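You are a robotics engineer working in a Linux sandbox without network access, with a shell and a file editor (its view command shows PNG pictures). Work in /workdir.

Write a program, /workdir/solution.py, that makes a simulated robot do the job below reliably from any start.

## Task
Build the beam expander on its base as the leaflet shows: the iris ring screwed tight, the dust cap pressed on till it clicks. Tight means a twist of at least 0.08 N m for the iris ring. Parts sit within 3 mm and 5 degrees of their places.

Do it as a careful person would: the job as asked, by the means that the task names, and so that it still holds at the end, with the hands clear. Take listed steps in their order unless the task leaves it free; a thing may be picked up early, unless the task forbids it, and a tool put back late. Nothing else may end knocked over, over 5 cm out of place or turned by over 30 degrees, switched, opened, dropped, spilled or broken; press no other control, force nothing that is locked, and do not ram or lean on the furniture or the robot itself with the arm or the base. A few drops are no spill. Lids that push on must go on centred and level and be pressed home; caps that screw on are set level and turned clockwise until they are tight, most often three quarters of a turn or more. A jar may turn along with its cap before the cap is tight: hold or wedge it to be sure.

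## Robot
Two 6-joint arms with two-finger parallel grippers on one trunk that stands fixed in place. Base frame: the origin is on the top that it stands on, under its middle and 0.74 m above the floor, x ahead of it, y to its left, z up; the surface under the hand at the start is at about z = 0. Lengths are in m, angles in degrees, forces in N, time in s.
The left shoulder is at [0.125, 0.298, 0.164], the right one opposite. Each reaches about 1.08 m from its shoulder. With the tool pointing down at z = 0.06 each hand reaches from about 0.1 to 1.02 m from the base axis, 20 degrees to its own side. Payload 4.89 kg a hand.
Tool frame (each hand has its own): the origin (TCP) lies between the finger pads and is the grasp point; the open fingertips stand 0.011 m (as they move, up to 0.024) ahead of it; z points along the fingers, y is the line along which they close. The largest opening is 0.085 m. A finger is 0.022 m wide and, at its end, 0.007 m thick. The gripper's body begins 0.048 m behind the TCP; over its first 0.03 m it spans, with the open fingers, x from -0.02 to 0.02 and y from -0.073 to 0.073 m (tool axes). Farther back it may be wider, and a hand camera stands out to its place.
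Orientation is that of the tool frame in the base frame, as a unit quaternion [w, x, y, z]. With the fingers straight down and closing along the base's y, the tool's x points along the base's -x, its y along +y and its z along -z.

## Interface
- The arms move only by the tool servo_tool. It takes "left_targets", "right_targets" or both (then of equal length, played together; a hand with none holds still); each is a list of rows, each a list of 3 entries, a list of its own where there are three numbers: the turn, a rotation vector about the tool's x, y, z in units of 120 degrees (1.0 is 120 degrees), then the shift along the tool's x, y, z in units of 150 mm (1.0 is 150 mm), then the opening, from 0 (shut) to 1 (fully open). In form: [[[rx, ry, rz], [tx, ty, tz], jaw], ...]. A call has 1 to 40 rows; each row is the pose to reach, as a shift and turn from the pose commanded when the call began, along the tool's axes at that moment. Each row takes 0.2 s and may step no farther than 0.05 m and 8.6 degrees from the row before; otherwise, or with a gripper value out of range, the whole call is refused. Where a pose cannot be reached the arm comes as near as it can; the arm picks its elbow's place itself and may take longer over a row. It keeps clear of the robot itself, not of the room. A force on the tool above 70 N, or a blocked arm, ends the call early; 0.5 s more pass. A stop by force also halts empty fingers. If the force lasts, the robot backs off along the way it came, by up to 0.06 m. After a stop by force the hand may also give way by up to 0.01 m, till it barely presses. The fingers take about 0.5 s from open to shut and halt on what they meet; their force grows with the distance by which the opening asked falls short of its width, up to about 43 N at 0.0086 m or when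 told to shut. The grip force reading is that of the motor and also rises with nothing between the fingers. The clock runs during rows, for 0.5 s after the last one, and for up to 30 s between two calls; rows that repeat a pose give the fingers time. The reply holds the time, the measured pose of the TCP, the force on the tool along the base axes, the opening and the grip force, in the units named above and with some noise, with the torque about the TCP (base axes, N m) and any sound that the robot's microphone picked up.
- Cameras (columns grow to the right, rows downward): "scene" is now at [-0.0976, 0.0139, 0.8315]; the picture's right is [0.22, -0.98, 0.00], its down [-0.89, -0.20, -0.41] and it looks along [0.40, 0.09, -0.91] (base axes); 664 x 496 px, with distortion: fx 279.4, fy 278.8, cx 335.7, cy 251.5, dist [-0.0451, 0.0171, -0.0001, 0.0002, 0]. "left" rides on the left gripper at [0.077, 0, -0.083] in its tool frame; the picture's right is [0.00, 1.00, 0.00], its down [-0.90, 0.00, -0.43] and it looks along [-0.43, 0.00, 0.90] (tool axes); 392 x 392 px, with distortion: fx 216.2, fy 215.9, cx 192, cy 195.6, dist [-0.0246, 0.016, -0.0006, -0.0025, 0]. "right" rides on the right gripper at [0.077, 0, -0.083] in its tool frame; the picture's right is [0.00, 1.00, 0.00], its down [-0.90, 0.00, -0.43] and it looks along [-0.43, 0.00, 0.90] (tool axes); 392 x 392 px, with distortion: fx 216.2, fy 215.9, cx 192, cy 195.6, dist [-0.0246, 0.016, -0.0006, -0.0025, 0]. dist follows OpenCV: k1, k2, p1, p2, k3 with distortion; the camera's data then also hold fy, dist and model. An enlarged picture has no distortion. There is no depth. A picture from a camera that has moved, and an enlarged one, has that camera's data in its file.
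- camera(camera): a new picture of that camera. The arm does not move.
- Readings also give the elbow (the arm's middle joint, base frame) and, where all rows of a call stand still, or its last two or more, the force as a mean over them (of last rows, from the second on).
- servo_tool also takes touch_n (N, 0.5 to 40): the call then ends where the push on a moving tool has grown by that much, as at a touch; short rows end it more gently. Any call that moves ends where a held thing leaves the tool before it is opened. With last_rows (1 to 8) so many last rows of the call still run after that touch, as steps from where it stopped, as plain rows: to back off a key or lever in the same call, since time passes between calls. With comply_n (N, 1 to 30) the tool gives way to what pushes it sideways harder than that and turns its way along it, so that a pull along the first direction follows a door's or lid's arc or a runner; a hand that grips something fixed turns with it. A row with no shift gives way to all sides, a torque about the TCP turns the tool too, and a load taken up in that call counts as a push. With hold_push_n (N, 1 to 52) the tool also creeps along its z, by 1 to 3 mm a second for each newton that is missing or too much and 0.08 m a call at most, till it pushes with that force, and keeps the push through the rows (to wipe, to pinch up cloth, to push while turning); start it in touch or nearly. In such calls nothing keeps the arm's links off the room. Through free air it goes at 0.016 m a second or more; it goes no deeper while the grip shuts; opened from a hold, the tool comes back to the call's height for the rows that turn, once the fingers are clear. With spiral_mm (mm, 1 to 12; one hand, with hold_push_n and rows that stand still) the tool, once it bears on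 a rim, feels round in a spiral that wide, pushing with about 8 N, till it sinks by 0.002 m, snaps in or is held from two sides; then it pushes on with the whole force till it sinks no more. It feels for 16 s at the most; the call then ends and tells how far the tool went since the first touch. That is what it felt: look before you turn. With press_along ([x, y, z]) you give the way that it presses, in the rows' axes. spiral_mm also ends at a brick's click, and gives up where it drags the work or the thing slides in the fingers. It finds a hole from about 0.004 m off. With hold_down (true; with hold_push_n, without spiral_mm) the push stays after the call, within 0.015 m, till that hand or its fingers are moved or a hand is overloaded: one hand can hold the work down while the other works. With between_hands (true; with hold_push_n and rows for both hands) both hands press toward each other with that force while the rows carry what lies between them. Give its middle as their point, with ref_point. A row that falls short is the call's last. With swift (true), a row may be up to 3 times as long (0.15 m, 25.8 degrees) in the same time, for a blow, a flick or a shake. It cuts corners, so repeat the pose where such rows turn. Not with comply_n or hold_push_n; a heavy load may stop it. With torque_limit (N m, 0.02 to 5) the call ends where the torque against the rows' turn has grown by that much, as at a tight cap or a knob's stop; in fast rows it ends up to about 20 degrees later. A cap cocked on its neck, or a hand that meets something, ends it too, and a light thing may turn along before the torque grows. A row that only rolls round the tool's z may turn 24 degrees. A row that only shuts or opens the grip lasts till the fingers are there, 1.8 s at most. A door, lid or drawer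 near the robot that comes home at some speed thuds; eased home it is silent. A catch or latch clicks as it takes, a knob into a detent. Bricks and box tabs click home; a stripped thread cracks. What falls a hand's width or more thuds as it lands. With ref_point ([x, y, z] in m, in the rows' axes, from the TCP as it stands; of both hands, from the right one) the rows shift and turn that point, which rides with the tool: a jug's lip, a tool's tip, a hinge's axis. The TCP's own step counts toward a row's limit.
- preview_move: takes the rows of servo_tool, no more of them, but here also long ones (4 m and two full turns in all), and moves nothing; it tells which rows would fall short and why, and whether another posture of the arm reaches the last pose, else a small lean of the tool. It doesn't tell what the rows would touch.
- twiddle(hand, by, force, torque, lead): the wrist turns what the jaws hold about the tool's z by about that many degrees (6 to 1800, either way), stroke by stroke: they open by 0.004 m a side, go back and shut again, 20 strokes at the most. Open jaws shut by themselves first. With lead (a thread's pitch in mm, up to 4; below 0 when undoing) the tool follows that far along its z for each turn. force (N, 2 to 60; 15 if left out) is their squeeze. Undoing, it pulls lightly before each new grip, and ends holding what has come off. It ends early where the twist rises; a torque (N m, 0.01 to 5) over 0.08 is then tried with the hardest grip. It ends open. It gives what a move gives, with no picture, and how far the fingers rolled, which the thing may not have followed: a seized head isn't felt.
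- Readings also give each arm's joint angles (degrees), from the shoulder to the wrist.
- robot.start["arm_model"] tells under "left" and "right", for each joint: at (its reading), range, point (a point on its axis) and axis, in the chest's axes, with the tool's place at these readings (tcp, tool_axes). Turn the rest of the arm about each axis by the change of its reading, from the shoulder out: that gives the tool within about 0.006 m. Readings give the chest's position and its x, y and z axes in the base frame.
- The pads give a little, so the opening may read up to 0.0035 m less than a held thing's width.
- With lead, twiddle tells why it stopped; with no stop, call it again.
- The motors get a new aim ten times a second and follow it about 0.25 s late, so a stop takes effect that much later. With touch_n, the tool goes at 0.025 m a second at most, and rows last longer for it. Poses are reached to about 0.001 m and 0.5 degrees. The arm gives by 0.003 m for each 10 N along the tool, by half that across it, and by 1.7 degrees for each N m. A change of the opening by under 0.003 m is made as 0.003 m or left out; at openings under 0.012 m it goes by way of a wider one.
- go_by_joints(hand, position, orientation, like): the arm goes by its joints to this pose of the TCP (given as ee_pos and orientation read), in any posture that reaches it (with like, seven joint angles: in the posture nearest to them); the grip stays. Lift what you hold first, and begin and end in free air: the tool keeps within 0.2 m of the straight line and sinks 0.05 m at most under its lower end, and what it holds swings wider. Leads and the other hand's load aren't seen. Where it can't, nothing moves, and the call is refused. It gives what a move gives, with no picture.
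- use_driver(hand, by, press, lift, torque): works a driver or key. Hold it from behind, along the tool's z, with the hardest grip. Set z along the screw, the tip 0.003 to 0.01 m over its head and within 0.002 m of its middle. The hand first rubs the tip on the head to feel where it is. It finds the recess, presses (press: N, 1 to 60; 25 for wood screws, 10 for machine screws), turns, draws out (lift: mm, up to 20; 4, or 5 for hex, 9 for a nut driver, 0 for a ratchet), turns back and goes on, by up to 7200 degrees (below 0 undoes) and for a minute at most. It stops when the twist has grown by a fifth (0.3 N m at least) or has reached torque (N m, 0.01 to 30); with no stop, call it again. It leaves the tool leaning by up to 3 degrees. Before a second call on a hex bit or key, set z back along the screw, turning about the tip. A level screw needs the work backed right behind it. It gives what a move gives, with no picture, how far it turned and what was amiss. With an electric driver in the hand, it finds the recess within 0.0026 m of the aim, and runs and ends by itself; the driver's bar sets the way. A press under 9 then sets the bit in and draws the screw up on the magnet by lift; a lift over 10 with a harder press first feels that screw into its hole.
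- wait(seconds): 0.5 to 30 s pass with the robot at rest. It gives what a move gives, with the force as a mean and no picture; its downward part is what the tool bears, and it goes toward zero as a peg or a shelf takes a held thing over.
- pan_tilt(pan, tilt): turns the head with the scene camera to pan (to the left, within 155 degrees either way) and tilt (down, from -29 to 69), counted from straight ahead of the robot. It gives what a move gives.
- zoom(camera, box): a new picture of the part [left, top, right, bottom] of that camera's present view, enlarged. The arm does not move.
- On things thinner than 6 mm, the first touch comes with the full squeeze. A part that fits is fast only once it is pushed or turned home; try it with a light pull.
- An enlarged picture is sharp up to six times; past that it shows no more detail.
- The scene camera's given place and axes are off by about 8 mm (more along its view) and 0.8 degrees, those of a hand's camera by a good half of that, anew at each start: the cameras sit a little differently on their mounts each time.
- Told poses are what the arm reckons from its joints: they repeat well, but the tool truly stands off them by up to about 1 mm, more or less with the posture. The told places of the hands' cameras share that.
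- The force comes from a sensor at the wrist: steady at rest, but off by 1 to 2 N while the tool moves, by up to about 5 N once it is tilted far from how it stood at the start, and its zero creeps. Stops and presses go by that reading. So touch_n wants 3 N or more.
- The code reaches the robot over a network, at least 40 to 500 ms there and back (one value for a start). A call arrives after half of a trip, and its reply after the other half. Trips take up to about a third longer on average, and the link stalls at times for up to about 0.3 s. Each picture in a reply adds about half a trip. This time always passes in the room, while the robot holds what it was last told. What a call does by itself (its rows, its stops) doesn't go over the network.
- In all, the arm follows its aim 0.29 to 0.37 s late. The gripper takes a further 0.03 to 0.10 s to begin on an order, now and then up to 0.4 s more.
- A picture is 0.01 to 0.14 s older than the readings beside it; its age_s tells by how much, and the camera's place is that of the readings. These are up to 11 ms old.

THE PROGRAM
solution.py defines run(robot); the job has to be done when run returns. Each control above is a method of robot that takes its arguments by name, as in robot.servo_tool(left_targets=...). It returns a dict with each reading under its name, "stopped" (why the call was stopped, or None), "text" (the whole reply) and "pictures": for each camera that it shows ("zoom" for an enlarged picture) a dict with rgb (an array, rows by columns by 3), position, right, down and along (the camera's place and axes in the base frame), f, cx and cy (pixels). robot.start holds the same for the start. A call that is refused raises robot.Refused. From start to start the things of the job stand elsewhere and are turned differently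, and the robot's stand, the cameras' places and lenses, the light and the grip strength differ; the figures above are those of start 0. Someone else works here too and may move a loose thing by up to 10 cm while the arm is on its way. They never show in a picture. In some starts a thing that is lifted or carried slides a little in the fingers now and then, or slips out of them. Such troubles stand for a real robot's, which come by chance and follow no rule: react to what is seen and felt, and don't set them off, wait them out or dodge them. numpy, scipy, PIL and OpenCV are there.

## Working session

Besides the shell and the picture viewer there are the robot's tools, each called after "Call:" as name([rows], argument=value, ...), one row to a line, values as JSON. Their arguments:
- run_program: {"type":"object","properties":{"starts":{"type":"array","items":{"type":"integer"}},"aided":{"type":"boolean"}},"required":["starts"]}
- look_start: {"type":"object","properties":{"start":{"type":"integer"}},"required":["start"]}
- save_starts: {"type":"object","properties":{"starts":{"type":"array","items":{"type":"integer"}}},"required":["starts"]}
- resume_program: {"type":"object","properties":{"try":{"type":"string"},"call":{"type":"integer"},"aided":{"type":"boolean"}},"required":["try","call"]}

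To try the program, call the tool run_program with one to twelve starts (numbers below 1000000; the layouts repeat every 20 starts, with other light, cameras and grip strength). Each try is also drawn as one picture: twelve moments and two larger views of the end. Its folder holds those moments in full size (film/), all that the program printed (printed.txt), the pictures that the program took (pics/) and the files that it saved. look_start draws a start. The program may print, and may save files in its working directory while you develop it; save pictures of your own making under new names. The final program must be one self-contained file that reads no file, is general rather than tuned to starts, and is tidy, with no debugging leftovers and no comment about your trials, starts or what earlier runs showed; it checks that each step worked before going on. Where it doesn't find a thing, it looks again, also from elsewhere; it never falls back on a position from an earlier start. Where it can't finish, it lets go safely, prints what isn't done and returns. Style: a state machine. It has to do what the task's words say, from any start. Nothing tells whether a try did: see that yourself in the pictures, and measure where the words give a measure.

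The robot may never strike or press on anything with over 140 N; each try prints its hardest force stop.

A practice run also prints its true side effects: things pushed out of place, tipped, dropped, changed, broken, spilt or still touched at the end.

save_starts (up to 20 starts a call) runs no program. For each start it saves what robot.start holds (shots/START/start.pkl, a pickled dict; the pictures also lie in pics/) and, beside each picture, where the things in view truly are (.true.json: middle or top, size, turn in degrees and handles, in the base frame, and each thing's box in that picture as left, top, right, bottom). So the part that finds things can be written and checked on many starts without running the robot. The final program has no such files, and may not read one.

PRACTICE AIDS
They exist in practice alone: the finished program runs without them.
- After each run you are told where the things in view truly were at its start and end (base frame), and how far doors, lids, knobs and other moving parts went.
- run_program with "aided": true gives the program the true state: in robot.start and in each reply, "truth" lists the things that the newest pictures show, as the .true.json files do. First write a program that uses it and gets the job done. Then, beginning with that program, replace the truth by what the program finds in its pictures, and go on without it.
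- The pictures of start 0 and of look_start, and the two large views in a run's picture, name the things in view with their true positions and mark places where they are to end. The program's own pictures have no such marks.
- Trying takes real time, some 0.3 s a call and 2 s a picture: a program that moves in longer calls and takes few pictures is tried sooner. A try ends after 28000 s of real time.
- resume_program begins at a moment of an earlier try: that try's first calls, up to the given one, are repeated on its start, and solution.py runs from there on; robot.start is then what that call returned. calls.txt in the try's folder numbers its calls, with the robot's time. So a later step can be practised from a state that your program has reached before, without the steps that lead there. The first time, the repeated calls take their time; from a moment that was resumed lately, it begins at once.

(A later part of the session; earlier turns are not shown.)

```bash
cd /workdir/dev; cat p[0-9]*.py > ../solution.py; cat p00_head.py p10_geom.py p20_shapes.py
```

```text
"""Build the beam expander that the leaflet shows.

Lengths are in mm and angles in degrees; poses are 4x4 matrices in the base frame.
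The head camera finds the parts roughly.  Each hand camera is calibrated on the base,
and then measures, by fitting the parts' edges, a part on the table, the same part
in the fingers and the place where it goes.  Touch tells when a part is home.
"""
from collections import Counter
from contextlib import suppress
from dataclasses import dataclass
from enum import Enum, auto
from itertools import product

import cv2
import numpy as np
from scipy import ndimage
from scipy.optimize import least_squares
from scipy.signal import find_peaks
from scipy.spatial.transform import Rotation


# ---------------------------------------------------------------- geometry

X, Y, Z = np.eye(3)


def rot(axis, degrees):
    return Rotation.from_rotvec(np.multiply(axis, degrees), degrees=True).as_matrix()


def rotvec(R):
    return Rotation.from_matrix(R).as_rotvec(degrees=True)


def frame(p=(0, 0, 0), R=np.eye(3)):
    T = np.eye(4)
    T[:3, :3], T[:3, 3] = R, p
    return T


def upright(p, yaw=0.0):
    return frame(p, rot(Z, yaw))


def inverse(T):
    return frame(-T[:3, :3].T @ T[:3, 3], T[:3, :3].T)


def apply(T, points):
    return np.asarray(points, float) @ T[:3, :3].T + T[:3, 3]


def shifted(T, step):
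    return frame(T[:3, 3] + step, T[:3, :3])


def turned(T, R, pivot):
    """T turned by R about a point, both given in the base frame."""
    return frame(pivot - R @ pivot, R) @ T


def nudged(T, twist):
    """T moved along, then turned about its own axes."""
    return T @ frame(twist[:3], rot(twist[3:], 1))


def unit(v):
    return v / np.maximum(np.linalg.norm(v, axis=-1, keepdims=True), 1e-9)


def wrap(angle, period=360.0):
    return (angle + period / 2) % period - period / 2


def heading(v):
    return np.degrees(np.arctan2(v[1], v[0]))


def yaw_of(T):
    return heading(T[:3, 0])


def lean_of(T):
    return np.degrees(np.arccos(np.clip(T[2, 2], -1, 1)))


def apart(A, B):
    """Level distance between two poses."""
    return np.linalg.norm(A[:2, 3] - B[:2, 3])


def turn_onto(a, b):
    """The smallest rotation that takes direction a to direction b."""
    return Rotation.align_vectors([b], [a])[0].as_matrix()


def pointing_down(p, yaw, tilt=0.0):
    """A tool pose.  At yaw 0 the camera looks along +x; tilt turns its view towards the nadir."""
    return frame(p, rot(Z, yaw) @ np.diag([-1.0, 1.0, -1.0]) @ rot(Y, tilt))


def tool_yaw(T):
    return heading(T[:3, 1]) - 90


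def tool_tilt(T):
    return np.degrees(np.arctan2(T[2, 0], -T[2, 2]))


def is_level(T):
    """Whether the fingers point sideways, so that the gripper hides from its camera what is under it."""
    return tool_tilt(T) > 70


def facing(point, spot, yaw, tilt=0.0):
    """The tool pose that has the point at a spot of the tool's frame."""
    return pointing_down(point, yaw, tilt) @ frame(-np.array(spot, float))


# ---------------------------------------------------------------- part shapes

class Shape:
    """A part as solids less bores, with its edges.  It stands on z = 0, centred on the z axis."""

    def __init__(self, width, height, depth=None):
        self.width, self.height, self.depth = width, height, depth or width
        self.solids, self.bores, self.walls = [], [], []
        self.points, self.tangents, self.hull = np.zeros((3, 0, 3))

    def _edge(self, points, tangents):
        self.points = np.vstack([self.points, points])
        self.tangents = np.vstack([self.tangents, np.broadcast_to(tangents, points.shape)])

    def _line(self, a, b):
        count = int(np.linalg.norm(b - a) / 1.5)
        self._edge(a + np.outer((np.arange(count) + 0.5) / count, b - a), unit(b - a))

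    def turned(self, profile, at=(0, 0), bore=False, edges=None):
        """Add or bore out a body of revolution; profile lists (z, radius), edges those that show."""
        zs, rs = np.array(profile, float).T

        def inside(P):
            return np.hypot(P[..., 0] - at[0], P[..., 1] - at[1]) < np.interp(P[..., 2], zs, rs, 0, 0)

        (self.bores if bore else self.solids).append(inside)
        for k, (z, r) in enumerate(profile):
            a = np.linspace(0, 2 * np.pi, int(np.clip(4 * r, 28, 80)), endpoint=False)
            radial = np.c_[np.cos(a), np.sin(a), 0 * a]
            self.hull = np.vstack([self.hull, radial * r + [*at, z]])
            if edges is None or k in edges:
                self._edge(radial * r + [*at, z], np.cross(Z, radial))
        if not bore:
            self.walls += [(np.array(at, float), r0, z0, z1)
                           for (z0, r0), (z1, r1) in zip(profile, profile[1:]) if r0 == r1]
        return self

    def boxed(self, half_x, half_y, corner, z0, z1):
        """Add a block with bevelled corners."""
        def inside(P):
            x, y = half_x - np.abs(P[..., 0]), half_y - np.abs(P[..., 1])
            return (np.minimum(x, y) > 0) & (x + y > corner) & (P[..., 2] > z0) & (P[..., 2] < z1)

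        self.solids.append(inside)
        sides = [[[s * half_x, t * (half_y - corner), 0] for t in (-1, 1)] for s in (-1, 1)]
        sides += [[[t * (half_x - corner), s * half_y, 0] for t in (-1, 1)] for s in (-1, 1)]
        for ends in np.array(sides, float):
            self.hull = np.vstack([self.hull, ends + z0 * Z, ends + z1 * Z])
            for z in (z0, z1):
                self._line(*(ends + z * Z))
            for end in ends:
                self._line(end + z0 * Z, end + z1 * Z)
        return self

    def inside(self, P):
        found = np.any([solid(P) for solid in self.solids], axis=0)
        if self.bores and found.any():
            found[found] = ~np.any([bore(P[found]) for bore in self.bores], axis=0)
        return found

    def hides(self, points, eye):
        """Which points, given like eye in this shape's frame, the shape hides from eye."""
        rays = unit(eye - points)
        low = np.array([-self.width / 2, -self.depth / 2, 0])
        with np.errstate(divide="ignore", invalid="ignore"):
            ends = np.array([low - points, self.height * Z - low - points]) / rays
        near, far = np.maximum(ends.min(0).max(1), 0.35), ends.max(0).min(1)
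        hit = far > near
        steps = near[hit, None] + (far - near)[hit, None] * np.linspace(0, 1, 40) ** 1.5
        hit[hit] = self.inside(points[hit, None] + steps[..., None] * rays[hit, None]).any(1)
        return hit

    def outline(self, eye):
        """Points and tangents of the edges, and of the round walls' outlines, that eye sees."""
        points, tangents = [self.points], [self.tangents]
        for at, r, z0, z1 in self.walls:
            away = np.linalg.norm(eye[:2] - at)
            if away > 1.2 * r:
                zs = np.linspace(z0, z1, int(np.clip((z1 - z0) / 1.5, 2, 40)) + 2)[1:-1]
                for side in (-1, 1):
                    a = np.radians(heading(eye[:2] - at)) + side * np.arccos(r / away)
                    points.append(np.outer(zs, Z) + [*(at + r * np.array([np.cos(a), np.sin(a)])), 0])
                    tangents.append(np.tile(Z, (len(zs), 1)))
        points, tangents = np.vstack(points), np.vstack(tangents)
        seen = ~self.hides(points, eye)
        return points[seen], tangents[seen]


class Assembly:
    """Several shapes, each at its pose, taken as one."""

    def __init__(self, members):
        self.members = members
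        self.height = max(T[2, 3] + shape.height for shape, T in members)

    def hides(self, points, eye, but=None):
        hidden = np.zeros(len(points), bool)
        for k, (shape, T) in enumerate(self.members):
            if k != but:
                hidden[~hidden] = shape.hides(apply(inverse(T), points[~hidden]), apply(inverse(T), eye))
        return hidden

    def outline(self, eye):
        pieces = []
        for k, (shape, T) in enumerate(self.members):
            points, tangents = shape.outline(apply(inverse(T), eye))
            points = apply(T, points)
            seen = ~self.hides(points, eye, but=k)
            pieces.append((points[seen], tangents[seen] @ T[:3, :3].T))
        return tuple(np.concatenate(column) for column in zip(*pieces))


def block(width, depth, height):
    shape = Shape(width, height, depth)
    shape.solids.append(lambda P: np.ones(P.shape[:-1], bool))
    return shape


def fingertip(opening):
    """How far the fingertips stand ahead of the TCP."""
    return np.sqrt(57.5 ** 2 - (opening / 2 - 5.5) ** 2) - 33


def corner_drop(tilt):
    """How far a tilted fingertip's corner lies under its middle."""
    return 11 * abs(np.sin(np.radians(tilt)))


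def fingers(opening):
    """What the fingers hide from the hand's camera, in the tool's frame."""
    tip, members = fingertip(opening), []
    for side in (-1, 1):
        for width, inner, outer, start, end in ((23, -0.4, 7.5, 38, -0.5), (16, 7, 14, 38, 5), (32, 0, 40, 60, 37)):
            members.append((block(width, outer - inner, start - end),
                            frame((0, side * (opening + inner + outer) / 2, tip - start))))
    return Assembly(members)


ROD_HOLES = [(15, 15), (-15, 15), (-15, -15), (15, -15)]
FIBRE_TIP = (37, 0, 33)
DISC_RADIUS, DISC_HEIGHT = 55.5, 12.0
BASE_POSTS = [(0, DISC_RADIUS, DISC_HEIGHT), (0, 28, 54), (24, 12, 45), (38, 7, 40)]     # x, radius, top
STAND_HOLES = [(-51, 0), (-17, 0), (17, 0), (51, 0)]


def stand_shape():
    shape = Shape(136, 26, 36).boxed(68, 18, 2, 0, 25.95)
    for at in STAND_HOLES:
        shape.turned([(4, 3.9), (26, 3.9)], at, bore=True, edges=[1])
    return shape


def base_shape():
    shape = Shape(110, 54).turned([(0, 55), (12, 55)], edges=[]).boxed(20.25, 20.25, 2, 12, 53.95)
    shape.walls = []
    for at in ROD_HOLES:
        shape.turned([(26, 3.13), (53.3, 3.13), (54, 3.85)], at, bore=True, edges=[1, 2])
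    return shape.turned([(49, 12.85), (53.2, 12.85), (54, 13.65)], bore=True)


def plate_shape(end_plate):
    shape = Shape(40.6, 19.7 if end_plate else 12.7).boxed(20.22, 20.22, 1.25, 0, 12.65)
    for at in ROD_HOLES:
        shape.turned([(0, 4.3), (1.2, 3.13), (12, 3.13), (12.7, 3.85)], at, bore=True)
    if end_plate:
        shape.turned([(12.6, 12.87), (19.1, 12.87), (19.7, 12.27)], edges=[1, 2])
        return shape.turned([(0, 9.85), (19.7, 9.85)], bore=True)
    return shape.turned([(0, 10), (7.6, 10), (7.6, 12.85), (12, 12.85), (12.7, 13.55)], bore=True, edges=[0, 1, 3, 4])


def cell_shape():
    shape = Shape(25.4, 14).turned([(0, 11.9), (0.8, 12.7), (13.2, 12.7), (14, 11.9)])
    return shape.turned([(0, 9.45), (3, 9.45)], bore=True, edges=[0]).turned([(11, 9.45), (14, 9.45)], bore=True, edges=[1])


def tube_shape(height):
    shape = Shape(30.5, height).turned([(0, 15), (0.25, 15.24), (height - 0.3, 15.24), (height, 14.94)], edges=[1, 2])
    return shape.turned([(0, 13.6), (0.6, 13), (height - 0.6, 13), (height, 13.6)], bore=True, edges=[1, 2, 3])


def iris_shape():
    shape = Shape(34, 21).turned([(0, 16.6), (14, 16.6)]).turned([(14, 13), (20, 13), (21, 12)])
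    return shape.turned([(0, 13.5), (9, 13.5), (9, 10.3), (18.5, 10.3), (18.5, 3.7), (19.3, 3.7), (19.3, 10.4), (21, 10.4)],
                        bore=True, edges=[2, 3, 5, 7])


def cap_shape():
    shape = Shape(31.6, 13).turned([(0, 15.5), (0.3, 15.8), (12, 15.8), (13, 14.8)], edges=[1, 2, 3])
    return shape.turned([(0, 14), (1, 13.2), (11, 13.2)], bore=True)


def rod_shape():
    return Shape(6, 125).turned([(0, 2.1), (0.9, 3), (124.1, 3), (125, 2.1)], edges=[1, 2, 3])


ROD_HEAD = Shape(6, 125).turned([(119, 3), (124.1, 3), (125, 2.1)], edges=[1, 2])
```

```bash
cd /workdir/dev; cat p30_vision.py p35_kit.py p36_survey.py
```

```text
# ---------------------------------------------------------------- pictures and edge fitting

CAMERA_MOUNT = frame((77, 0, -82.7), np.array([Y, [-0.9026, 0, -0.4305], [-0.4305, 0, 0.9026]]).T)
CAMERA_MOUNT[:3, :3] = Rotation.from_matrix(CAMERA_MOUNT[:3, :3]).as_matrix()
LIFTED_SHADOWS = 255 * (np.arange(256, dtype=np.float32) / 255 + 0.01) ** 0.6
GOOD_FIT, SEATED_FIT, CLEAR_FIT = 0.45, 0.5, 0.6


def camera_pose(picture):
    axes = np.array([picture["right"], picture["down"], picture["along"]]).T
    return frame(1000 * np.array(picture["position"]), Rotation.from_matrix(axes).as_matrix())


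class View:
    """An enlarged picture (a pinhole camera) with the true pose of its camera."""

    def __init__(self, picture, camera, tool=None):
        self.rgb, self.camera, self.tool = picture["rgb"], camera, tool
        self.f, self.centre = picture["f"], np.array([picture["cx"], picture["cy"]])
        self.size = np.array(self.rgb.shape[1::-1])
        self._slopes = {}

    def project(self, points):
        q = (points - self.camera[:3, 3]) @ self.camera[:3, :3]
        return self.centre + self.f * q[..., :2] / np.maximum(q[..., 2:], 1)

    def rays(self, pixels):
        d = (np.asarray(pixels, float) - self.centre) / self.f
        return unit(np.concatenate([d, np.ones_like(d[..., :1])], -1) @ self.camera[:3, :3].T)

    def at_height(self, pixels, z):
        d = self.rays(pixels)
        return self.camera[:3, 3] + d * (z - self.camera[2, 3]) / d[..., 2:]

    def scale(self, point):
        """Pixels per mm at a point."""
        return self.f / ((point - self.camera[:3, 3]) @ self.camera[:3, 2])

    def holds(self, pixels, margin=3):
        return np.all((pixels > margin) & (pixels < self.size - 1 - margin), axis=-1)

    def sample(self, image, pixels):
        flat = pixels.reshape(-1, 2).astype(np.float32)
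        rows = np.vstack([flat, np.zeros((-len(flat) % 1024, 2), np.float32)]).reshape(-1, 1024, 2)
        values = cv2.remap(image, rows, None, cv2.INTER_LINEAR)
        return values.reshape(-1, *image.shape[2:])[:len(flat)].reshape(pixels.shape[:-1] + image.shape[2:])

    def contrast(self, pixels, normals, blur):
        """How much of an edge runs across the normals at these pixels, from 0 to 1."""
        if blur not in self._slopes:
            tensor = np.zeros(self.rgb.shape, np.float32)
            for channel in cv2.split(self.rgb):
                smooth = cv2.GaussianBlur(LIFTED_SHADOWS[channel], (0, 0), blur)
                gx, gy = (cv2.Sobel(smooth, cv2.CV_32F, *order, scale=1 / 8) for order in ((1, 0), (0, 1)))
                for k, product in enumerate((gx * gx, gx * gy, gy * gy)):
                    tensor[..., k] += product / 3
            grain = np.sqrt(np.percentile(tensor[::2, ::2, 0] + tensor[::2, ::2, 2], 30))
            self._slopes[blur] = tensor, 3 * grain + 2 / blur
        tensor, soft = self._slopes[blur]
        t = self.sample(tensor, pixels)
        nx, ny = normals[..., 0], normals[..., 1]
        across = t[..., 0] * nx * nx + 2 * t[..., 1] * nx * ny + t[..., 2] * ny * ny
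        along = t[..., 0] + t[..., 2] - across
        slope = np.sqrt(np.maximum(across - 2 * along, 0))
        return slope / (slope + soft)


@dataclass
class Edges:
    """The edge points of a shape that a view shows, in the shape's frame."""
    view: View
    points: np.ndarray
    tangents: np.ndarray

    def pixels(self, T):
        return self.view.project(apply(T, self.points))

    def normals(self, T):
        step = unit(self.view.project(apply(T, self.points + 0.1 * self.tangents)) - self.pixels(T))
        return np.c_[-step[:, 1], step[:, 0]]

    def find(self, T, reach):
        """For each point: the offset (px) of the nearest clear edge in the picture, its weight, the normal."""
        normals = self.normals(T)
        blur = 1.0 if reach < 4 else 1.6
        offsets = np.arange(-np.ceil(2.2 * reach), np.ceil(2.2 * reach) + 0.1, 0.5)
        line = self.pixels(T)[:, None] + offsets[:, None] * normals[:, None]
        side = (normals[:, ::-1] * [1, -1])[:, None]
        profile = np.mean([self.view.contrast(line + s * side, normals[:, None], blur) for s in (-1.5, 0, 1.5)], 0)
        before, here, after = profile[:, :-2], profile[:, 1:-1], profile[:, 2:]
        peaks = offsets[1:-1] + 0.25 * (after - before) / np.maximum(2 * here - before - after, 1e-6)
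        worth = np.where((here > before) & (here >= after), here ** 2 * np.exp(-0.5 * (peaks / reach) ** 2), 0)
        best = (np.arange(len(worth)), worth.argmax(1))
        return np.where(worth[best] > 0, peaks[best], 0), worth[best], normals


def visible_edges(view, shape, T, screens=()):
    """screens are (shape, pose) pairs that may stand between the camera and the shape."""
    eye = view.camera[:3, 3]
    points, tangents = shape.outline(apply(inverse(T), eye))
    world = apply(T, points)
    seen = view.holds(view.project(world))
    for screen, S in screens:
        seen[seen] = ~screen.hides(apply(inverse(S), world[seen]), apply(inverse(S), eye))
    return Edges(view, points[seen], tangents[seen])


@dataclass
class Fit:
    pose: np.ndarray
    score: float = 0.0


def edge_score(edges, T):
    """The share of the points that lie on an edge of the picture."""
    if len(edges.points) < 12:
        return 0.0
    near = max(1.3, 0.22 * edges.view.scale(apply(T, edges.points.mean(0))))
    offsets, weights, _ = edges.find(T, 1.15 * near)
    return float(np.mean((np.abs(offsets) < near) * np.minimum(weights / 0.2, 1)))


def refine(views, shape, T, spread, screens=(), pivot=None, prior=None, yaw=0.0):
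    """Pull pose T onto the pictures' edges.

    spread is how far the pose may be from prior, along and about upright axes that are turned by yaw
    (0 holds one fixed).  It turns about the point of its own axis at the height pivot.
    """
    pivot = Z * (shape.height if pivot is None else pivot)
    prior = T if prior is None else prior
    axes, spread = rot(Z, yaw), np.array(spread, float)
    free = np.flatnonzero(spread)

    def moved(T, twist):
        return shifted(turned(T, rot(axes @ twist[3:], 1), apply(T, pivot)), axes @ twist[:3])

    for k, reach in enumerate((6, 4, 3, 2, 1.5, 1.2)):
        if k % 3 == 0:
            sets = [visible_edges(view, shape, T, screens) for view in views]
            if sum(len(edges.points) for edges in sets) < 12:
                return Fit(T)
            sets = [edges for edges in sets if len(edges.points)]
        for _ in range(2):
            drift = np.r_[(apply(T, pivot) - apply(prior, pivot)) @ axes, rotvec(T[:3, :3] @ prior[:3, :3].T) @ axes]
            normal_matrix, pull = np.diag(spread[free] ** -2), -drift[free] / spread[free] ** 2
            for edges in sets:
                offsets, weights, normals = edges.find(T, reach)
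                here = edges.pixels(T)
                J = np.array([((edges.pixels(moved(T, 0.01 * np.eye(6)[i])) - here) * normals).sum(1)
                              for i in free]).T / 0.01
                normal_matrix += J.T @ (J * weights[:, None]) / 4
                pull += J.T @ (offsets * weights) / 4
            twist = np.zeros(6)
            twist[free] = np.linalg.solve(normal_matrix, pull)
            T = moved(T, twist)
    return Fit(T, min(edge_score(edges, T) for edges in sets))


def search(view, shape, guesses, span, screens=(), keep=3):
    """The best few poses among the guesses, each slid level by up to span."""
    found = []
    for T in guesses:
        edges = visible_edges(view, shape, T, screens)
        if len(edges.points) < 12:
            continue
        pick = slice(None, None, 1 + len(edges.points) // 160)
        here, normals = edges.pixels(T)[pick], edges.normals(T)[pick]
        slides = np.array([edges.pixels(shifted(T, step))[pick] - here for step in (X, Y)])
        step = 3 / view.scale(apply(T, edges.points.mean(0)))
        ticks = step * np.arange(-np.ceil(span / step), np.ceil(span / step) + 1)
        grid = np.stack(np.meshgrid(ticks, ticks, indexing="ij"), -1)
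        scores = view.contrast(here + np.tensordot(grid, slides, 1), normals, 1.6).mean(-1)
        for i, j in np.argwhere(scores == ndimage.maximum_filter(scores, 3)):
            found.append((scores[i, j], T, grid[i, j]))
    found.sort(key=lambda entry: -entry[0])
    return [shifted(T, (*slide, 0)) for _, T, slide in found[:keep]]


def locate(view, shape, guesses, span, spread, screens=(), **options):
    """Search near the guesses, refine the best poses and return the one that fits best."""
    fits = [refine([view], shape, T, spread, screens, **options) for T in search(view, shape, guesses, span, screens)]
    return max(fits, key=lambda fit: fit.score, default=Fit(guesses[0]))


# ---------------------------------------------------------------- the kit

UPRIGHT, LYING, UPSIDE_DOWN = 0, 90, 180


@dataclass(frozen=True, eq=False)
class Kind:
    """A sort of part and the way it is put on."""
    name: str
    shape: Shape
    colour: str
    low: float = 2.0         # how far above its underside the fingertips stay
    entry: float = 0.0       # how far above its seat it first meets what guides it
    tilts: tuple = (0,)      # the tool's tilts with which it can be seated
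    square: bool = False
    proud: float = 0.0       # how far above its seat it rests before it is fastened

    @property
    def radius(self):
        return self.shape.width * (0.68 if self.square else 0.5)

    def reversed(self, pose):
        """The pose of such a part in the same place, end for end."""
        return pose @ frame(self.shape.height * Z, rot(Y, 180))

    def resting(self, at, yaw=0.0, pitch=UPRIGHT, floor=0.0):
        """The pose of such a part with its middle over a point."""
        middle = floor + (self.shape.width if pitch == LYING else self.shape.height) / 2
        return upright((*at[:2], middle), yaw) @ frame(R=rot(Y, pitch)) @ frame(-self.shape.height / 2 * Z)


BASE = Kind("base", base_shape(), "any", square=True)
STAND = Kind("rod stand", stand_shape(), "pale", square=True)
GREEN = Kind("green lens cell", cell_shape(), "green", low=6, entry=5)
GOLD = Kind("gold waveplate cell", cell_shape(), "yellow", low=9.5, entry=5)
PURPLE = Kind("purple lens cell", cell_shape(), "purple", low=6.5, entry=5)
SHORT_TUBE = Kind("short lens tube", tube_shape(15), "black", low=5, entry=10)
LONG_TUBE = Kind("long lens tube", tube_shape(30), "black", low=22, entry=10)
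ROD = Kind("cage rod", rod_shape(), "pale", low=97, entry=28, tilts=(0, 15, 30, 55))
RED = Kind("red cage plate", plate_shape(False), "red", entry=82, tilts=(43,), square=True)
BLUE = Kind("blue cage plate", plate_shape(False), "blue", low=2.5, entry=40, square=True)
SILVER = Kind("silver end plate", plate_shape(True), "pale", low=2.5, entry=12, square=True)
IRIS = Kind("iris ring", iris_shape(), "plain", low=4, entry=7, proud=3.1)
CAP = Kind("dust cap", cap_shape(), "yellow", low=3, entry=7, proud=1.5)
ONE_WAY = (RED, BLUE, SILVER, IRIS, CAP)        # of the others, either end may be up

# The leaflet's steps: what goes on, and where its underside sits on the base.
STEPS = [(GREEN, (0, 0, 49)), (SHORT_TUBE, (0, 0, 54)), *[(ROD, (*at, 26)) for at in ROD_HOLES],
         (RED, (0, 0, 69)), (GOLD, (0, 0, 76.7)), (LONG_TUBE, (0, 0, 81.7)), (BLUE, (0, 0, 111.7)),
         (PURPLE, (0, 0, 119.4)), (SHORT_TUBE, (0, 0, 124.4)), (SILVER, (0, 0, 139.4)),
         (IRIS, (0, 0, 152.1)), (CAP, (0, 0, 166.1))]


@dataclass(eq=False)
class Part:
    kind: Kind
    pose: np.ndarray

    def middle(self):
        return apply(self.pose, self.kind.shape.height / 2 * Z)

    def heights(self):
        """How low and how high it reaches."""
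        z = apply(self.pose, self.kind.shape.hull)[:, 2]
        return z.min(), z.max()

    def pitch(self):
        return 90 * round(lean_of(self.pose) / 90)

    def is_standing_rod(self):
        return self.kind is ROD and self.pitch() != LYING

    def spine(self):
        """The part as spheres along its axis."""
        height, radius = self.kind.shape.height, self.kind.radius
        count = int(np.ceil(height / max(radius, 10)))
        return np.c_[apply(self.pose, np.outer((np.arange(count) + 0.5) / count * height, Z)), np.full(count, radius)]

    def posts(self):
        """The part as upright cylinders: (x, y, radius, top)."""
        if self.kind is STAND:
            return [(*apply(self.pose, x * X)[:2], 22, 27) for x in np.linspace(-54, 54, 7)]
        if self.pitch() != LYING:
            return [(*self.middle()[:2], self.kind.radius, self.heights()[1])]
        return [(x, y, r + 2, z + r) for x, y, z, r in self.spine()]


# ---------------------------------------------------------------- finding things on the table

PLAN_SCALE = 1.5
TABLE_COLOUR = np.array([0.40, 0.49, 0.51], np.float32)
HUES = {"red": (0, 18), "yellow": (45, 22), "green": (135, 30), "blue": (222, 20), "purple": (280, 30)}


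def hsv(rgb):
    return cv2.split(cv2.cvtColor(rgb, cv2.COLOR_RGB2HSV))


def joined(views, lens, axes, size):
    """Views from one place, blended into the picture of a camera with this lens and these axes."""
    total = np.zeros((*size[::-1], 4), np.float32)
    for view in views:
        own = np.array([[view.f, 0, view.centre[0]], [0, view.f, view.centre[1]], [0, 0, 1]])
        weight = np.outer(*(np.bartlett(n) for n in view.size[::-1]))[..., None]
        total += cv2.warpPerspective(np.dstack([view.rgb * weight, weight]).astype(np.float32),
                                     lens @ axes.T @ view.camera[:3, :3] @ np.linalg.inv(own), size)
    return cv2.convertScaleAbs(total[..., :3] / (total[..., 3:] + 1e-6))


class Plan(View):
    """Views from one place, joined into one that looks straight down on a stretch of the table."""

    def __init__(self, views, low, high):
        eye, axes = views[0].camera[:3, 3], np.array([-Y, -X, -Z]).T
        size = (PLAN_SCALE * np.subtract(high, low)[::-1]).astype(int)
        f, (cy, cx) = PLAN_SCALE * eye[2], PLAN_SCALE * (high - eye[:2])
        rgb = joined(views, np.array([[f, 0, cx], [0, f, cy], [0, 0, 1]]), axes, size)
        super().__init__(dict(rgb=rgb, f=f, cx=cx, cy=cy), frame(eye, axes))
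        rgb = cv2.GaussianBlur(rgb / np.float32(255), (0, 0), 0.8)
        bare = self._bare(rgb)
        rgb *= self._evening_out(rgb, bare)
        self.masks = self._sort_colours(rgb)
        patches = cv2.findContours(ndimage.binary_opening(bare, iterations=3).astype(np.uint8),
                                   cv2.RETR_EXTERNAL, cv2.CHAIN_APPROX_SIMPLE)[0]
        self.table = max(patches, key=cv2.contourArea, default=np.zeros((1, 1, 2)))[:, 0]
        self.free = ndimage.binary_erosion(self._filled(self.table), iterations=int(10 * PLAN_SCALE))

    @staticmethod
    def _bare(rgb):
        hue, strength, value = hsv(rgb)
        return (abs(hue - 190) < 35) & (abs(strength - 0.22) < 0.14) & (value > 0.2)

    def _evening_out(self, rgb, bare):
        """The gains that give the bare table the same colour everywhere, whatever the light."""
        light = np.dstack([cv2.resize(channel * bare, self.size // 24, interpolation=cv2.INTER_AREA)
                           for channel in (*cv2.split(rgb), np.float32(1))])
        light = cv2.GaussianBlur(light, (0, 0), 1.5) + 1e-3 * light.mean((0, 1)) + 1e-9
        return cv2.resize(TABLE_COLOUR * light[..., 3:] / light[..., :3], self.size)

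    @staticmethod
    def _sort_colours(rgb):
        hue, strength, value = hsv(rgb)
        masks = {name: (strength > 0.42) & (value > 0.13) & (abs(wrap(hue - middle)) < half)
                 for name, (middle, half) in HUES.items()}
        vivid = ndimage.binary_dilation(np.any(list(masks.values()), 0), iterations=2)
        masks["black"] = ~vivid & (value < 0.29)
        masks["pale"] = ~vivid & (value >= 0.29) & (rgb[..., 0] > 0.93 * rgb[..., 2])
        masks["plain"] = masks["black"] | masks["pale"]
        masks["any"] = vivid | masks["plain"]
        return {name: ndimage.binary_fill_holes(mask) for name, mask in masks.items()}

    def _filled(self, pixels):
        """The convex hull of some pixels, as a mask."""
        mask = np.zeros(self.size[::-1], np.uint8)
        if len(pixels):
            cv2.fillConvexPoly(mask, cv2.convexHull(np.round(np.clip(pixels, -1e4, 1e4)).astype(np.int32)), 1)
        return mask > 0

    def exclude(self, posts):
        """Look for no parts in what these posts cover."""
        ring = np.array([rot(Z, a) @ X for a in range(0, 360, 30)])
        for x, y, radius, top in posts:
            self.free &= ~self._filled(self.project(np.vstack([[x, y, z] + (radius + 3) * ring for z in (0, top)])))

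    def shows(self, point):
        """Whether a point is in view over the free table."""
        pixel = self.project(point)
        return bool(self.holds(pixel) and self.free[int(pixel[1]), int(pixel[0])])

    def surroundings(self):
        """Posts for the wall along the table's far edge, and for the shelf over the bench to its left."""
        edge = self.at_height(self.table, 0)
        far = edge[:, 0].max() - 10
        left = edge[edge[:, 0] > far - 300, 1].max()
        shelf = [(far - x, left + y, 60, 400) for x in (30, 90, 150) for y in range(30, 400, 60)]
        under_it = [(far - 220, left + y, 60, 280) for y in range(150, 400, 60)]
        return [(far + 1e5, 0, 1e5, 1e4), *shelf, *under_it]

    def leaflet(self):
        """Posts for the leaflet, which stands behind the work and leans back."""
        side, radius = int(150 * PLAN_SCALE), 16
        wide = cv2.morphologyEx(self.masks["any"].astype(np.uint8), cv2.MORPH_OPEN, np.ones((side // 2, side)),
                                borderType=cv2.BORDER_CONSTANT, borderValue=0)
        wide[int(self.project(380 * X)[1]):] = 0
        wide = cv2.dilate(wide, np.ones((1, int(40 * PLAN_SCALE))))
        depth = wide.sum(0) / PLAN_SCALE
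        posts = []
        for column in range(0, self.size[0], int(24 * PLAN_SCALE)):
            if depth[column] > 2 * radius:
                x, y, _ = self.at_height((column, np.flatnonzero(wide[:, column])[-1]), 0)
                posts += [(x + back, y, radius, min(2 * (back + radius), 270)) for back in range(radius, 170, 22)]
        return posts

    def spot(self, kind, pitch, count):
        """The likeliest few poses of a part, by its outline in its colour's mask."""
        shrink = 3
        mask, free = (cv2.resize(image.astype(np.float32), None, fx=1 / shrink, fy=1 / shrink,
                                 interpolation=cv2.INTER_AREA) for image in (self.masks[kind.colour], self.free))
        reach = int(max(kind.shape.width, kind.shape.height) * 0.7 * PLAN_SCALE / shrink) + 8
        period = 180 if pitch == LYING or kind is STAND else 90 if kind.square and kind is not BASE else 1
        yaws, matches = np.arange(0, period, 3 if kind is ROD else 10), []
        for yaw in yaws:
            outline = reach - apply(kind.resting((0, 0), yaw, pitch), kind.shape.hull)[:, 1::-1] * PLAN_SCALE / shrink
            inner = cv2.fillConvexPoly(np.zeros((2 * reach + 1,) * 2, np.uint8),
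                                       cv2.convexHull(np.round(outline).astype(np.int32)), 1)
            away = cv2.distanceTransform(1 - inner, cv2.DIST_L2, 3)
            outer = (away > 2) & (away < 6)
            matches.append(cv2.filter2D(mask, -1, inner / inner.sum() - outer / outer.sum()))
        match, best = np.max(matches, 0) * free, np.argmax(matches, 0)
        found = []
        while len(found) < count and match.max() > 0.4:
            row, column = np.unravel_index(match.argmax(), match.shape)
            T = kind.resting((0, 0), yaws[best[row, column]], pitch)
            at = self.at_height(shrink * np.array([column, row]) + (shrink - 1) / 2, Part(kind, T).middle()[2])
            found.append(shifted(T, at * [1, 1, 0]))
            cv2.circle(match, (int(column), int(row)), reach // 2, 0, -1)
        return found

    def patches(self, kind):
        """Patches with a part's colour and about its size, mostly with bare table round them, each as its points."""
        mask = cv2.morphologyEx((self.masks[kind.colour] & self.free).astype(np.uint8), cv2.MORPH_OPEN, np.ones((4, 4)))
        _, labels, stats, _ = cv2.connectedComponentsWithStats(mask)
        size, found = PLAN_SCALE * max(kind.shape.width, kind.shape.height), []
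        share = stats[:, cv2.CC_STAT_AREA] / (size * PLAN_SCALE * kind.shape.width)
        length = np.hypot(stats[:, cv2.CC_STAT_WIDTH], stats[:, cv2.CC_STAT_HEIGHT]) / size
        for label in np.flatnonzero((share > 0.2) & (share < 1.8) & (length > 0.35)):
            away = cv2.distanceTransform((labels != label).astype(np.uint8), cv2.DIST_L2, 3)
            if self.masks["any"][(away > 4) & (away < 8)].mean() < (0.3 if kind is ROD else 0.5):
                found.append(self.at_height(np.argwhere(labels == label)[:, ::-1], 8 if kind is ROD else 14))
        return found

    def rods_on_end(self):
        """Rods that stand on the table, the clearest first.  Their shafts mirror it, but their heads are pale."""
        _, labels, stats, _ = cv2.connectedComponentsWithStats(self.masks[ROD.colour].astype(np.uint8))
        fits, area = [], stats[:, cv2.CC_STAT_AREA] / PLAN_SCALE ** 2
        for label in np.flatnonzero((area > 12) & (area < 1200)):
            points = self.at_height(np.argwhere(labels == label)[:, ::-1], ROD.shape.height)
            away = np.linalg.norm((points - self.camera[:3, 3])[:, :2], axis=1)
            foot = points[away > away.max() - ROD.shape.width].mean(0) * [1, 1, 0]
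            if self.shows(foot):
                fits.append(locate(self, ROD.shape, [upright(foot)], 3, (2, 2, 0, 0, 0, 0)))
        return [Part(ROD, fit.pose) for fit in sorted(fits, key=lambda fit: -fit.score) if fit.score > CLEAR_FIT]

    def overlap(self, part):
        """How well the part's silhouette agrees with its colour's mask, from 0 to 1."""
        inner = self._filled(self.project(apply(part.pose, part.kind.shape.hull)))
        near = cv2.dilate(inner.astype(np.uint8), np.ones((21, 21))) > 0
        mask = self.masks[part.kind.colour]
        return (mask & inner).sum() / max((mask & near | inner).sum(), 1)

    def _along_mask(self, rod):
        """A lying rod's pose from its mask: its highlight would mislead the edges."""
        near = cv2.dilate(self._filled(self.project(apply(rod, ROD.shape.hull))).astype(np.uint8), np.ones((15, 15)))
        points = self.at_height(np.argwhere(self.masks[ROD.colour] & (near > 0))[:, ::-1], rod[2, 3])
        if len(points) < 10:
            return Fit(rod)
        middle = points.mean(0)
        along = np.linalg.svd(points - middle, full_matrices=False)[2][0]
        return Fit(ROD.resting(middle, heading(along), LYING, rod[2, 3] - ROD.radius), 1.0)

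    def _fitted(self, kind, T):
        part = Part(kind, T)
        if kind is ROD:
            return self._along_mask(T)
        turns = range(0, 90, 6) if kind is BASE else (-5, 0, 5) if kind.square or part.pitch() == LYING else (0,)
        poses = [T, kind.reversed(T)] if kind in ONE_WAY else [T]
        fits = [locate(self, kind.shape, [turned(pose, rot(Z, turn), part.middle()) for turn in turns], 8,
                       (4, 4, 0, 0, 0, 5), pivot=kind.shape.height / 2) for pose in poses]
        return max(fits, key=lambda fit: fit.score + 0.1 * fit.pose[2, 2])

    def recognise(self, kind, pitches, floor=lambda point: 0.0):
        """Parts that the plan may show, each with how well it does so."""
        found = []
        for pitch in pitches:
            for T in self.spot(kind, pitch, 6):
                middle = Part(kind, T).middle()
                T = shifted(T, (middle - self.camera[:3, 3]) * floor(middle) / (middle[2] - self.camera[2, 3]))
                fit = self._fitted(kind, T)
                part = Part(kind, fit.pose)
                found.append((fit.score * self.overlap(part) ** 2, part))
        return sorted(found, key=lambda entry: -entry[0])
```

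```bash
cd /workdir/dev; cat p40_arm.py
```

```text
# ---------------------------------------------------------------- arms

FULL_OPENING = 85.0
SHOULDER_HEIGHT, UPPER_ARM, FOREARM, WRIST_OFFSET, WRIST_LINK, HAND_LENGTH = 164, 425, 392, 134, 100, 242
NEAREST_REACH, ARM_SPANS, ROLL_LIMIT, SIDEWAYS_LIMIT = 268, (160, 795), 166, 62
PARK_HEIGHT = 430.0


class Trouble(Exception):
    """A step did not work out; the state machine decides what to try next."""


class Dropped(Trouble):
    """The part has left the fingers."""


class Unseen(Trouble):
    """A picture does not show what it should."""


class OutOfReach(Trouble):
    """The arm cannot get to a pose."""


def hand_spheres(opening):
    """The gripper and its camera as spheres (x, y, z, radius) in the tool's frame."""
    half, tip = opening / 2, fingertip(opening)
    side = [(6, half + 4, tip - 6, 6), (-6, half + 4, tip - 6, 6), (0, half + 6, tip - 22, 12),
            (0, half + 17, tip - 48, 17), (0, half / 2 + 42, -48, 17), (0, 58, -70, 18), (0, 22, -85, 25)]
    middle = [(0, 0, -72, 26), (0, 0, -115, 42), (0, 0, -160, 44), (0, 0, -200, 44), (-40, 0, -103, 26),
              (79, 0, -100, 27), (52, 0, -112, 14)]
    return np.array(side + [(x, -y, z, r) for x, y, z, r in side] + middle, float)


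def gap_between(spheres, others):
    return (np.linalg.norm(spheres[:, None, :3] - others[:, :3], axis=2) - spheres[:, 3:] - others[:, 3]).min()


class Hand:
    """One arm with its gripper and camera."""

    def __init__(self, robot, side):
        self.robot, self.side = robot, side
        self.inward = 1 if side == "right" else -1
        self.foot = 1000 * np.array([*robot.start["arm_model"][side]["point"][0][:2], 0])
        self.mount = CAMERA_MOUNT
        self.rest, self.ready = self._high_pose(-self.inward * 145, 540), self._high_pose(self.inward * 35)
        self.calibrated = self.parked = self.clicked = False
        self.load = None          # the part in the fingers, posed in the tool's frame
        self.asked_opening = FULL_OPENING
        self._read(robot.start)
        self.aim = self.pose

    # Readings

    def _read(self, reply):
        w, x, y, z = reply[self.side + "_orientation"]
        self.pose = frame(1000 * np.array(reply[self.side + "_ee_pos"]), Rotation.from_quat([x, y, z, w]).as_matrix())
        self.opening = 1000 * reply[self.side + "_width"]
        self.force = np.array(reply[self.side + "_wrist_force"])
        self.moment = np.array(reply[self.side + "_moment"])
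        self.stopped, self.text = reply["stopped"], reply["text"]
        self.clicked |= any(line.startswith("heard") and ("snap" in line or "click" in line)
                            for line in self.text.splitlines())

    def wait(self, seconds=0.5):
        self._read(self.robot.wait(seconds=seconds))

    def look(self, point, radius):
        """An enlarged picture of what lies within radius of a point."""
        lens = self.robot.start["pictures"][self.side]
        q = apply(inverse(self.pose @ self.mount), point)
        size = np.array(lens["rgb"].shape[1::-1])
        half = np.clip(lens["f"] * radius * np.linalg.norm(q) / q[2] ** 2, size.min() / 12, size.min() / 2)
        middle = np.clip([lens["cx"], lens["cy"]] + lens["f"] * q[:2] / q[2], half, size - half)
        box = [int(v) for v in np.r_[middle - half, middle + half]]
        picture = self.robot.zoom(camera=self.side, box=box)["pictures"]["zoom"]
        tool = frame(self.pose[:3, 3], camera_pose(picture)[:3, :3] @ CAMERA_MOUNT[:3, :3].T)
        return View(picture, tool @ self.mount, tool)

    def screens(self, with_load=False):
        """What of the hand may hide things from its camera."""
        load = [(self.load.kind.shape, self.pose @ self.load.pose)] if with_load and self.load else []
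        return [(fingers(self.opening), self.pose)] + load

    # Kinematics

    def lowest_tip(self, T):
        """How low the fingertips reach at a pose."""
        return apply(T, fingertip(self.opening) * Z)[2] - corner_drop(tool_tilt(T))

    def posture(self, T):
        """The arm's joints (shoulder, elbow, three of the wrist), its heading and the last joint's angle."""
        wrist = T[:3, 3] - HAND_LENGTH * T[:3, 2]
        out = (wrist - self.foot) * [1, 1, 0]
        reach = max(np.linalg.norm(out), WRIST_OFFSET + 1)
        bearing = heading(out) - self.inward * np.degrees(np.arcsin(WRIST_OFFSET / reach))
        ahead, left = rot(Z, bearing)[:, :2].T
        link = unit(np.cross(T[:3, 2], left))
        bend = wrist - WRIST_LINK * link
        first = bend - self.inward * WRIST_OFFSET * left
        shoulder = self.foot + SHOULDER_HEIGHT * Z
        span = np.clip(np.linalg.norm(first - shoulder), 100, UPPER_ARM + FOREARM - 1)
        along = (UPPER_ARM ** 2 - FOREARM ** 2 + span ** 2) / (2 * span)
        line = unit(first - shoulder)
        elbow = shoulder + along * line + np.sqrt(max(UPPER_ARM ** 2 - along ** 2, 0)) * np.cross(line, left)
        roll = np.degrees(np.arctan2(T[:3, 1] @ link, -T[:3, 0] @ link))
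        return (shoulder + self.inward * WRIST_OFFSET * left, elbow, first, bend, wrist), bearing, roll

    def reaches(self, T):
        (shoulder, _, first, bend, wrist), bearing, roll = self.posture(T)
        nearest = NEAREST_REACH - np.clip(wrist[2] - HAND_LENGTH - 60, 0, 120) / 4
        return (np.linalg.norm((wrist - self.foot)[:2]) > nearest and bend[2] > 65 and abs(roll) < ROLL_LIMIT
                and abs(T[:3, 2] @ rot(Z, bearing) @ Y) < np.sin(np.radians(SIDEWAYS_LIMIT))
                and ARM_SPANS[0] < np.linalg.norm(first - shoulder) < ARM_SPANS[1])

    def strain(self, T):
        """How awkward a pose is: near the end of the last joint's range, or of the arm's reach."""
        (shoulder, _, first, _, _), _, roll = self.posture(T)
        return abs(roll) / 60 + max(np.linalg.norm(first - shoulder) - 700, 0) / 20

    def raised(self, T, height):
        """The pose taken up to a height, and as far towards the arm's foot as it must be to stay in reach."""
        out = unit((T[:3, 3] - HAND_LENGTH * T[:3, 2] - self.foot) * [1, 1, 0])
        poses = [shifted(T, (height - T[2, 3]) * Z - back * out) for back in range(0, 200, 15)]
        return next(filter(self.reaches, poses), poses[0])

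    def spheres(self, T, opening):
        """The hand, the wrist with the forearm, and the upper arm, each as spheres in the base frame."""
        (shoulder, elbow, first, bend, wrist), _, _ = self.posture(T)
        own = hand_spheres(opening)
        top = elbow + shoulder - self.foot - SHOULDER_HEIGHT * Z
        links = [(wrist, bend, 3, 52), (bend, first, 4, 52), (first, elbow, 8, 48), (top, (top + shoulder) / 2, 5, 62)]
        links = [np.c_[np.linspace(a, b, count), np.full(count, r)] for a, b, count, r in links]
        return np.c_[apply(T, own[:, :3]), own[:, 3]], np.vstack(links[:-1]), links[-1]

    def path(self, A, B, step=40.0, turn=7.5, round_foot=False):
        """Poses from A to B, straight or round the arm's foot, turning the way that the last joint allows."""
        (_, from_bearing, from_roll), (_, to_bearing, to_roll) = self.posture(A), self.posture(B)
        swing = wrap(to_bearing) - wrap(from_bearing)
        spin = wrap(tool_yaw(B) - tool_yaw(A) - swing + to_roll - from_roll) + swing - to_roll + from_roll
        rest = rotvec(A[:3, :3].T @ rot(Z, -spin) @ B[:3, :3])
        a, b = A[:3, 3] - self.foot, B[:3, 3] - self.foot
        arc = wrap(heading(b) - heading(a) - swing) + swing if round_foot else 0.0
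        b = rot(Z, -arc) @ b
        length = np.linalg.norm(b - a) + abs(np.radians(arc)) * max(np.linalg.norm(a[:2]), np.linalg.norm(b[:2]))
        count = int(np.ceil(max(length / step, (abs(spin) + np.linalg.norm(rest)) / turn, 1)))
        shares = np.arange(1, count + 1) / count
        if count > 2 and step > 10:
            speeds = np.r_[0.3, 0.7, np.ones(count - 2), 0.7, 0.3]
            shares = np.cumsum(speeds) / speeds.sum()
        return [frame(self.foot + rot(Z, s * arc) @ (a + s * (b - a)), rot(Z, s * spin) @ A[:3, :3] @ rot(rest, s))
                for s in shares]

    # Motion

    def _rows(self, poses):
        steps = [inverse(self.aim) @ T for T in poses]
        jaw = float(np.clip(self.asked_opening / FULL_OPENING, 0, 1))
        return {self.side + "_targets": [[(rotvec(S[:3, :3]) / 120).tolist(), (S[:3, 3] / 150).tolist(), jaw]
                                         for S in steps]}

    def play(self, poses, **options):
        """Run through the poses.  Returns False if a touch or a twist ended the move early."""
        while poses:
            poses = self.path(self.aim, poses[0], 48, 8.2)[:-1] + poses
            turned = [np.linalg.norm(rotvec(self.aim[:3, :3].T @ T[:3, :3])) > 165 for T in poses[:40]]
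            count = turned.index(True) if any(turned) else len(turned)
            self._read(self.robot.servo_tool(**self._rows(poses[:count]), **options))
            if self.load and self.opening < self.asked_opening + 1.2:
                self.aim, lost, self.load = self.pose, self.load, None
                raise Dropped(f"the {lost.kind.name} slipped out of the fingers")
            if self.stopped:
                self.aim = self.pose
                return False
            goal, poses = poses[count - 1], poses[count:]
            self._track(goal, options)
        return True

    def _track(self, goal, options):
        """The rows count from the commanded pose, which is not told: follow it through the readings' scatter."""
        gap = inverse(goal) @ self.pose
        if "hold_push_n" in options or np.linalg.norm(gap[:3, 3]) > 3 or "out of reach" in self.text:
            self.aim = self.pose
        elif "touch_n" in options:
            self.aim = goal
        else:
            self.aim = nudged(goal, np.clip(np.r_[gap[:3, 3], rotvec(gap[:3, :3])], -1, 1) * np.repeat([0.3, 0.1], 3))

    def follow(self, legs, step):
        """Move freely along (goal, whether round the foot) legs and come to rest at the last goal."""
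        poses, start = [], self.aim
        for goal, round_foot in legs:
            poses += self.path(start, goal, step, round_foot=round_foot)
            start = goal
        self.parked = False
        if not self.play(poses + [goal]):
            raise Trouble(f"the {self.side} arm was stopped: {self.stopped}")
        gap = inverse(goal) @ self.pose
        if np.linalg.norm(gap[:3, 3]) > 5 or np.linalg.norm(rotvec(gap[:3, :3])) > 3:
            raise OutOfReach(f"the {self.side} arm fell short of its goal")

    def go(self, goal, step=40.0):
        self.follow([(goal, False)], step)

    def feel(self, *legs, force=5.0):
        """Move along (goal, mm a row) legs till the push has grown by force.  Returns True if it did."""
        poses, start = [], self.aim
        for goal, step in legs:
            poses += self.path(start, goal, step)
            start = goal
        return not self.play(poses, touch_n=force)

    def set_opening(self, opening):
        self.asked_opening = opening
        self.play([self.aim] * 2)

    def grip(self, part):
        """Shut on a part and take it as the load; the pads bring its axis into their middle plane."""
        width = part.kind.shape.width
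        self.set_opening(width - 4.5)
        if not -2.5 < self.opening - width < 1.5:
            self.set_opening(width + 10)
            raise Trouble(f"the fingers did not get the {part.kind.name}")
        held = Part(part.kind, inverse(self.pose) @ part.pose)
        axis, middle = held.pose[:3, 2], held.middle()
        held.pose = shifted(turned(held.pose, turn_onto(axis, axis * [1, 0, 1]), middle), -middle[1] * Y)
        self.load, self.clicked = held, False

    def grip_by_feel(self, part):
        """Shut step by step on a part whose pose is only roughly known, and take it as the load."""
        shape, opening = part.kind.shape, self.asked_opening
        while self.opening < self.asked_opening + 2.5 and self.asked_opening > 0:
            self.set_opening(max(self.asked_opening - 3.5, 0))
        if not 3 < self.opening < 1.5 * shape.width + 3:
            self.set_opening(opening)
            raise Trouble(f"the fingers did not get the {part.kind.name}")
        self.load = Part(part.kind, inverse(self.pose) @ part.pose)

    def release(self, gap=8.0):
        self.load = None
        self.set_opening(self.opening + 1 + gap)

    def tighten(self, torque, lead):
        """Turn what lies between the fingers clockwise.  Returns True if the twist rose to the torque."""
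        self.load = None
        self._read(self.robot.twiddle(hand=self.side, by=1440, force=15, torque=torque, lead=lead))
        self.aim, self.asked_opening = self.pose, self.opening
        return "torque asked" in (self.stopped or "")

    def push(self, force):
        self.play([self.aim] * 10, hold_push_n=force)

    def back_off(self, height):
        """Go straight up from a contact, in which the arm has given way by an unknown amount."""
        self.play(self.path(self.aim, shifted(self.aim, height * Z), 8) + [shifted(self.aim, height * Z)])
        self.aim = self.pose

    def _high_pose(self, bearing, reach=400):
        return pointing_down(self.foot + rot(Z, bearing) @ (reach * X) + PARK_HEIGHT * Z, bearing)

    def park(self):
        """Swing the arm back over its own side, out of the other arm's way and of the head camera's view."""
        if not self.parked:
            front = self._high_pose(np.clip(heading(self.aim[:3, 3] - self.foot), -50, 50))
            up = self.raised(self.aim, max(self.aim[2, 3], 330))
            behind = self._high_pose(-self.inward * 130)
            self.follow([(up, False), (front, False), (behind, True), (self.rest, False)], 44)
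            self.parked = True

    def unpark(self):
        if self.parked:
            self.follow([(self._high_pose(-self.inward * 130), False), (self.ready, True)], 44)
```

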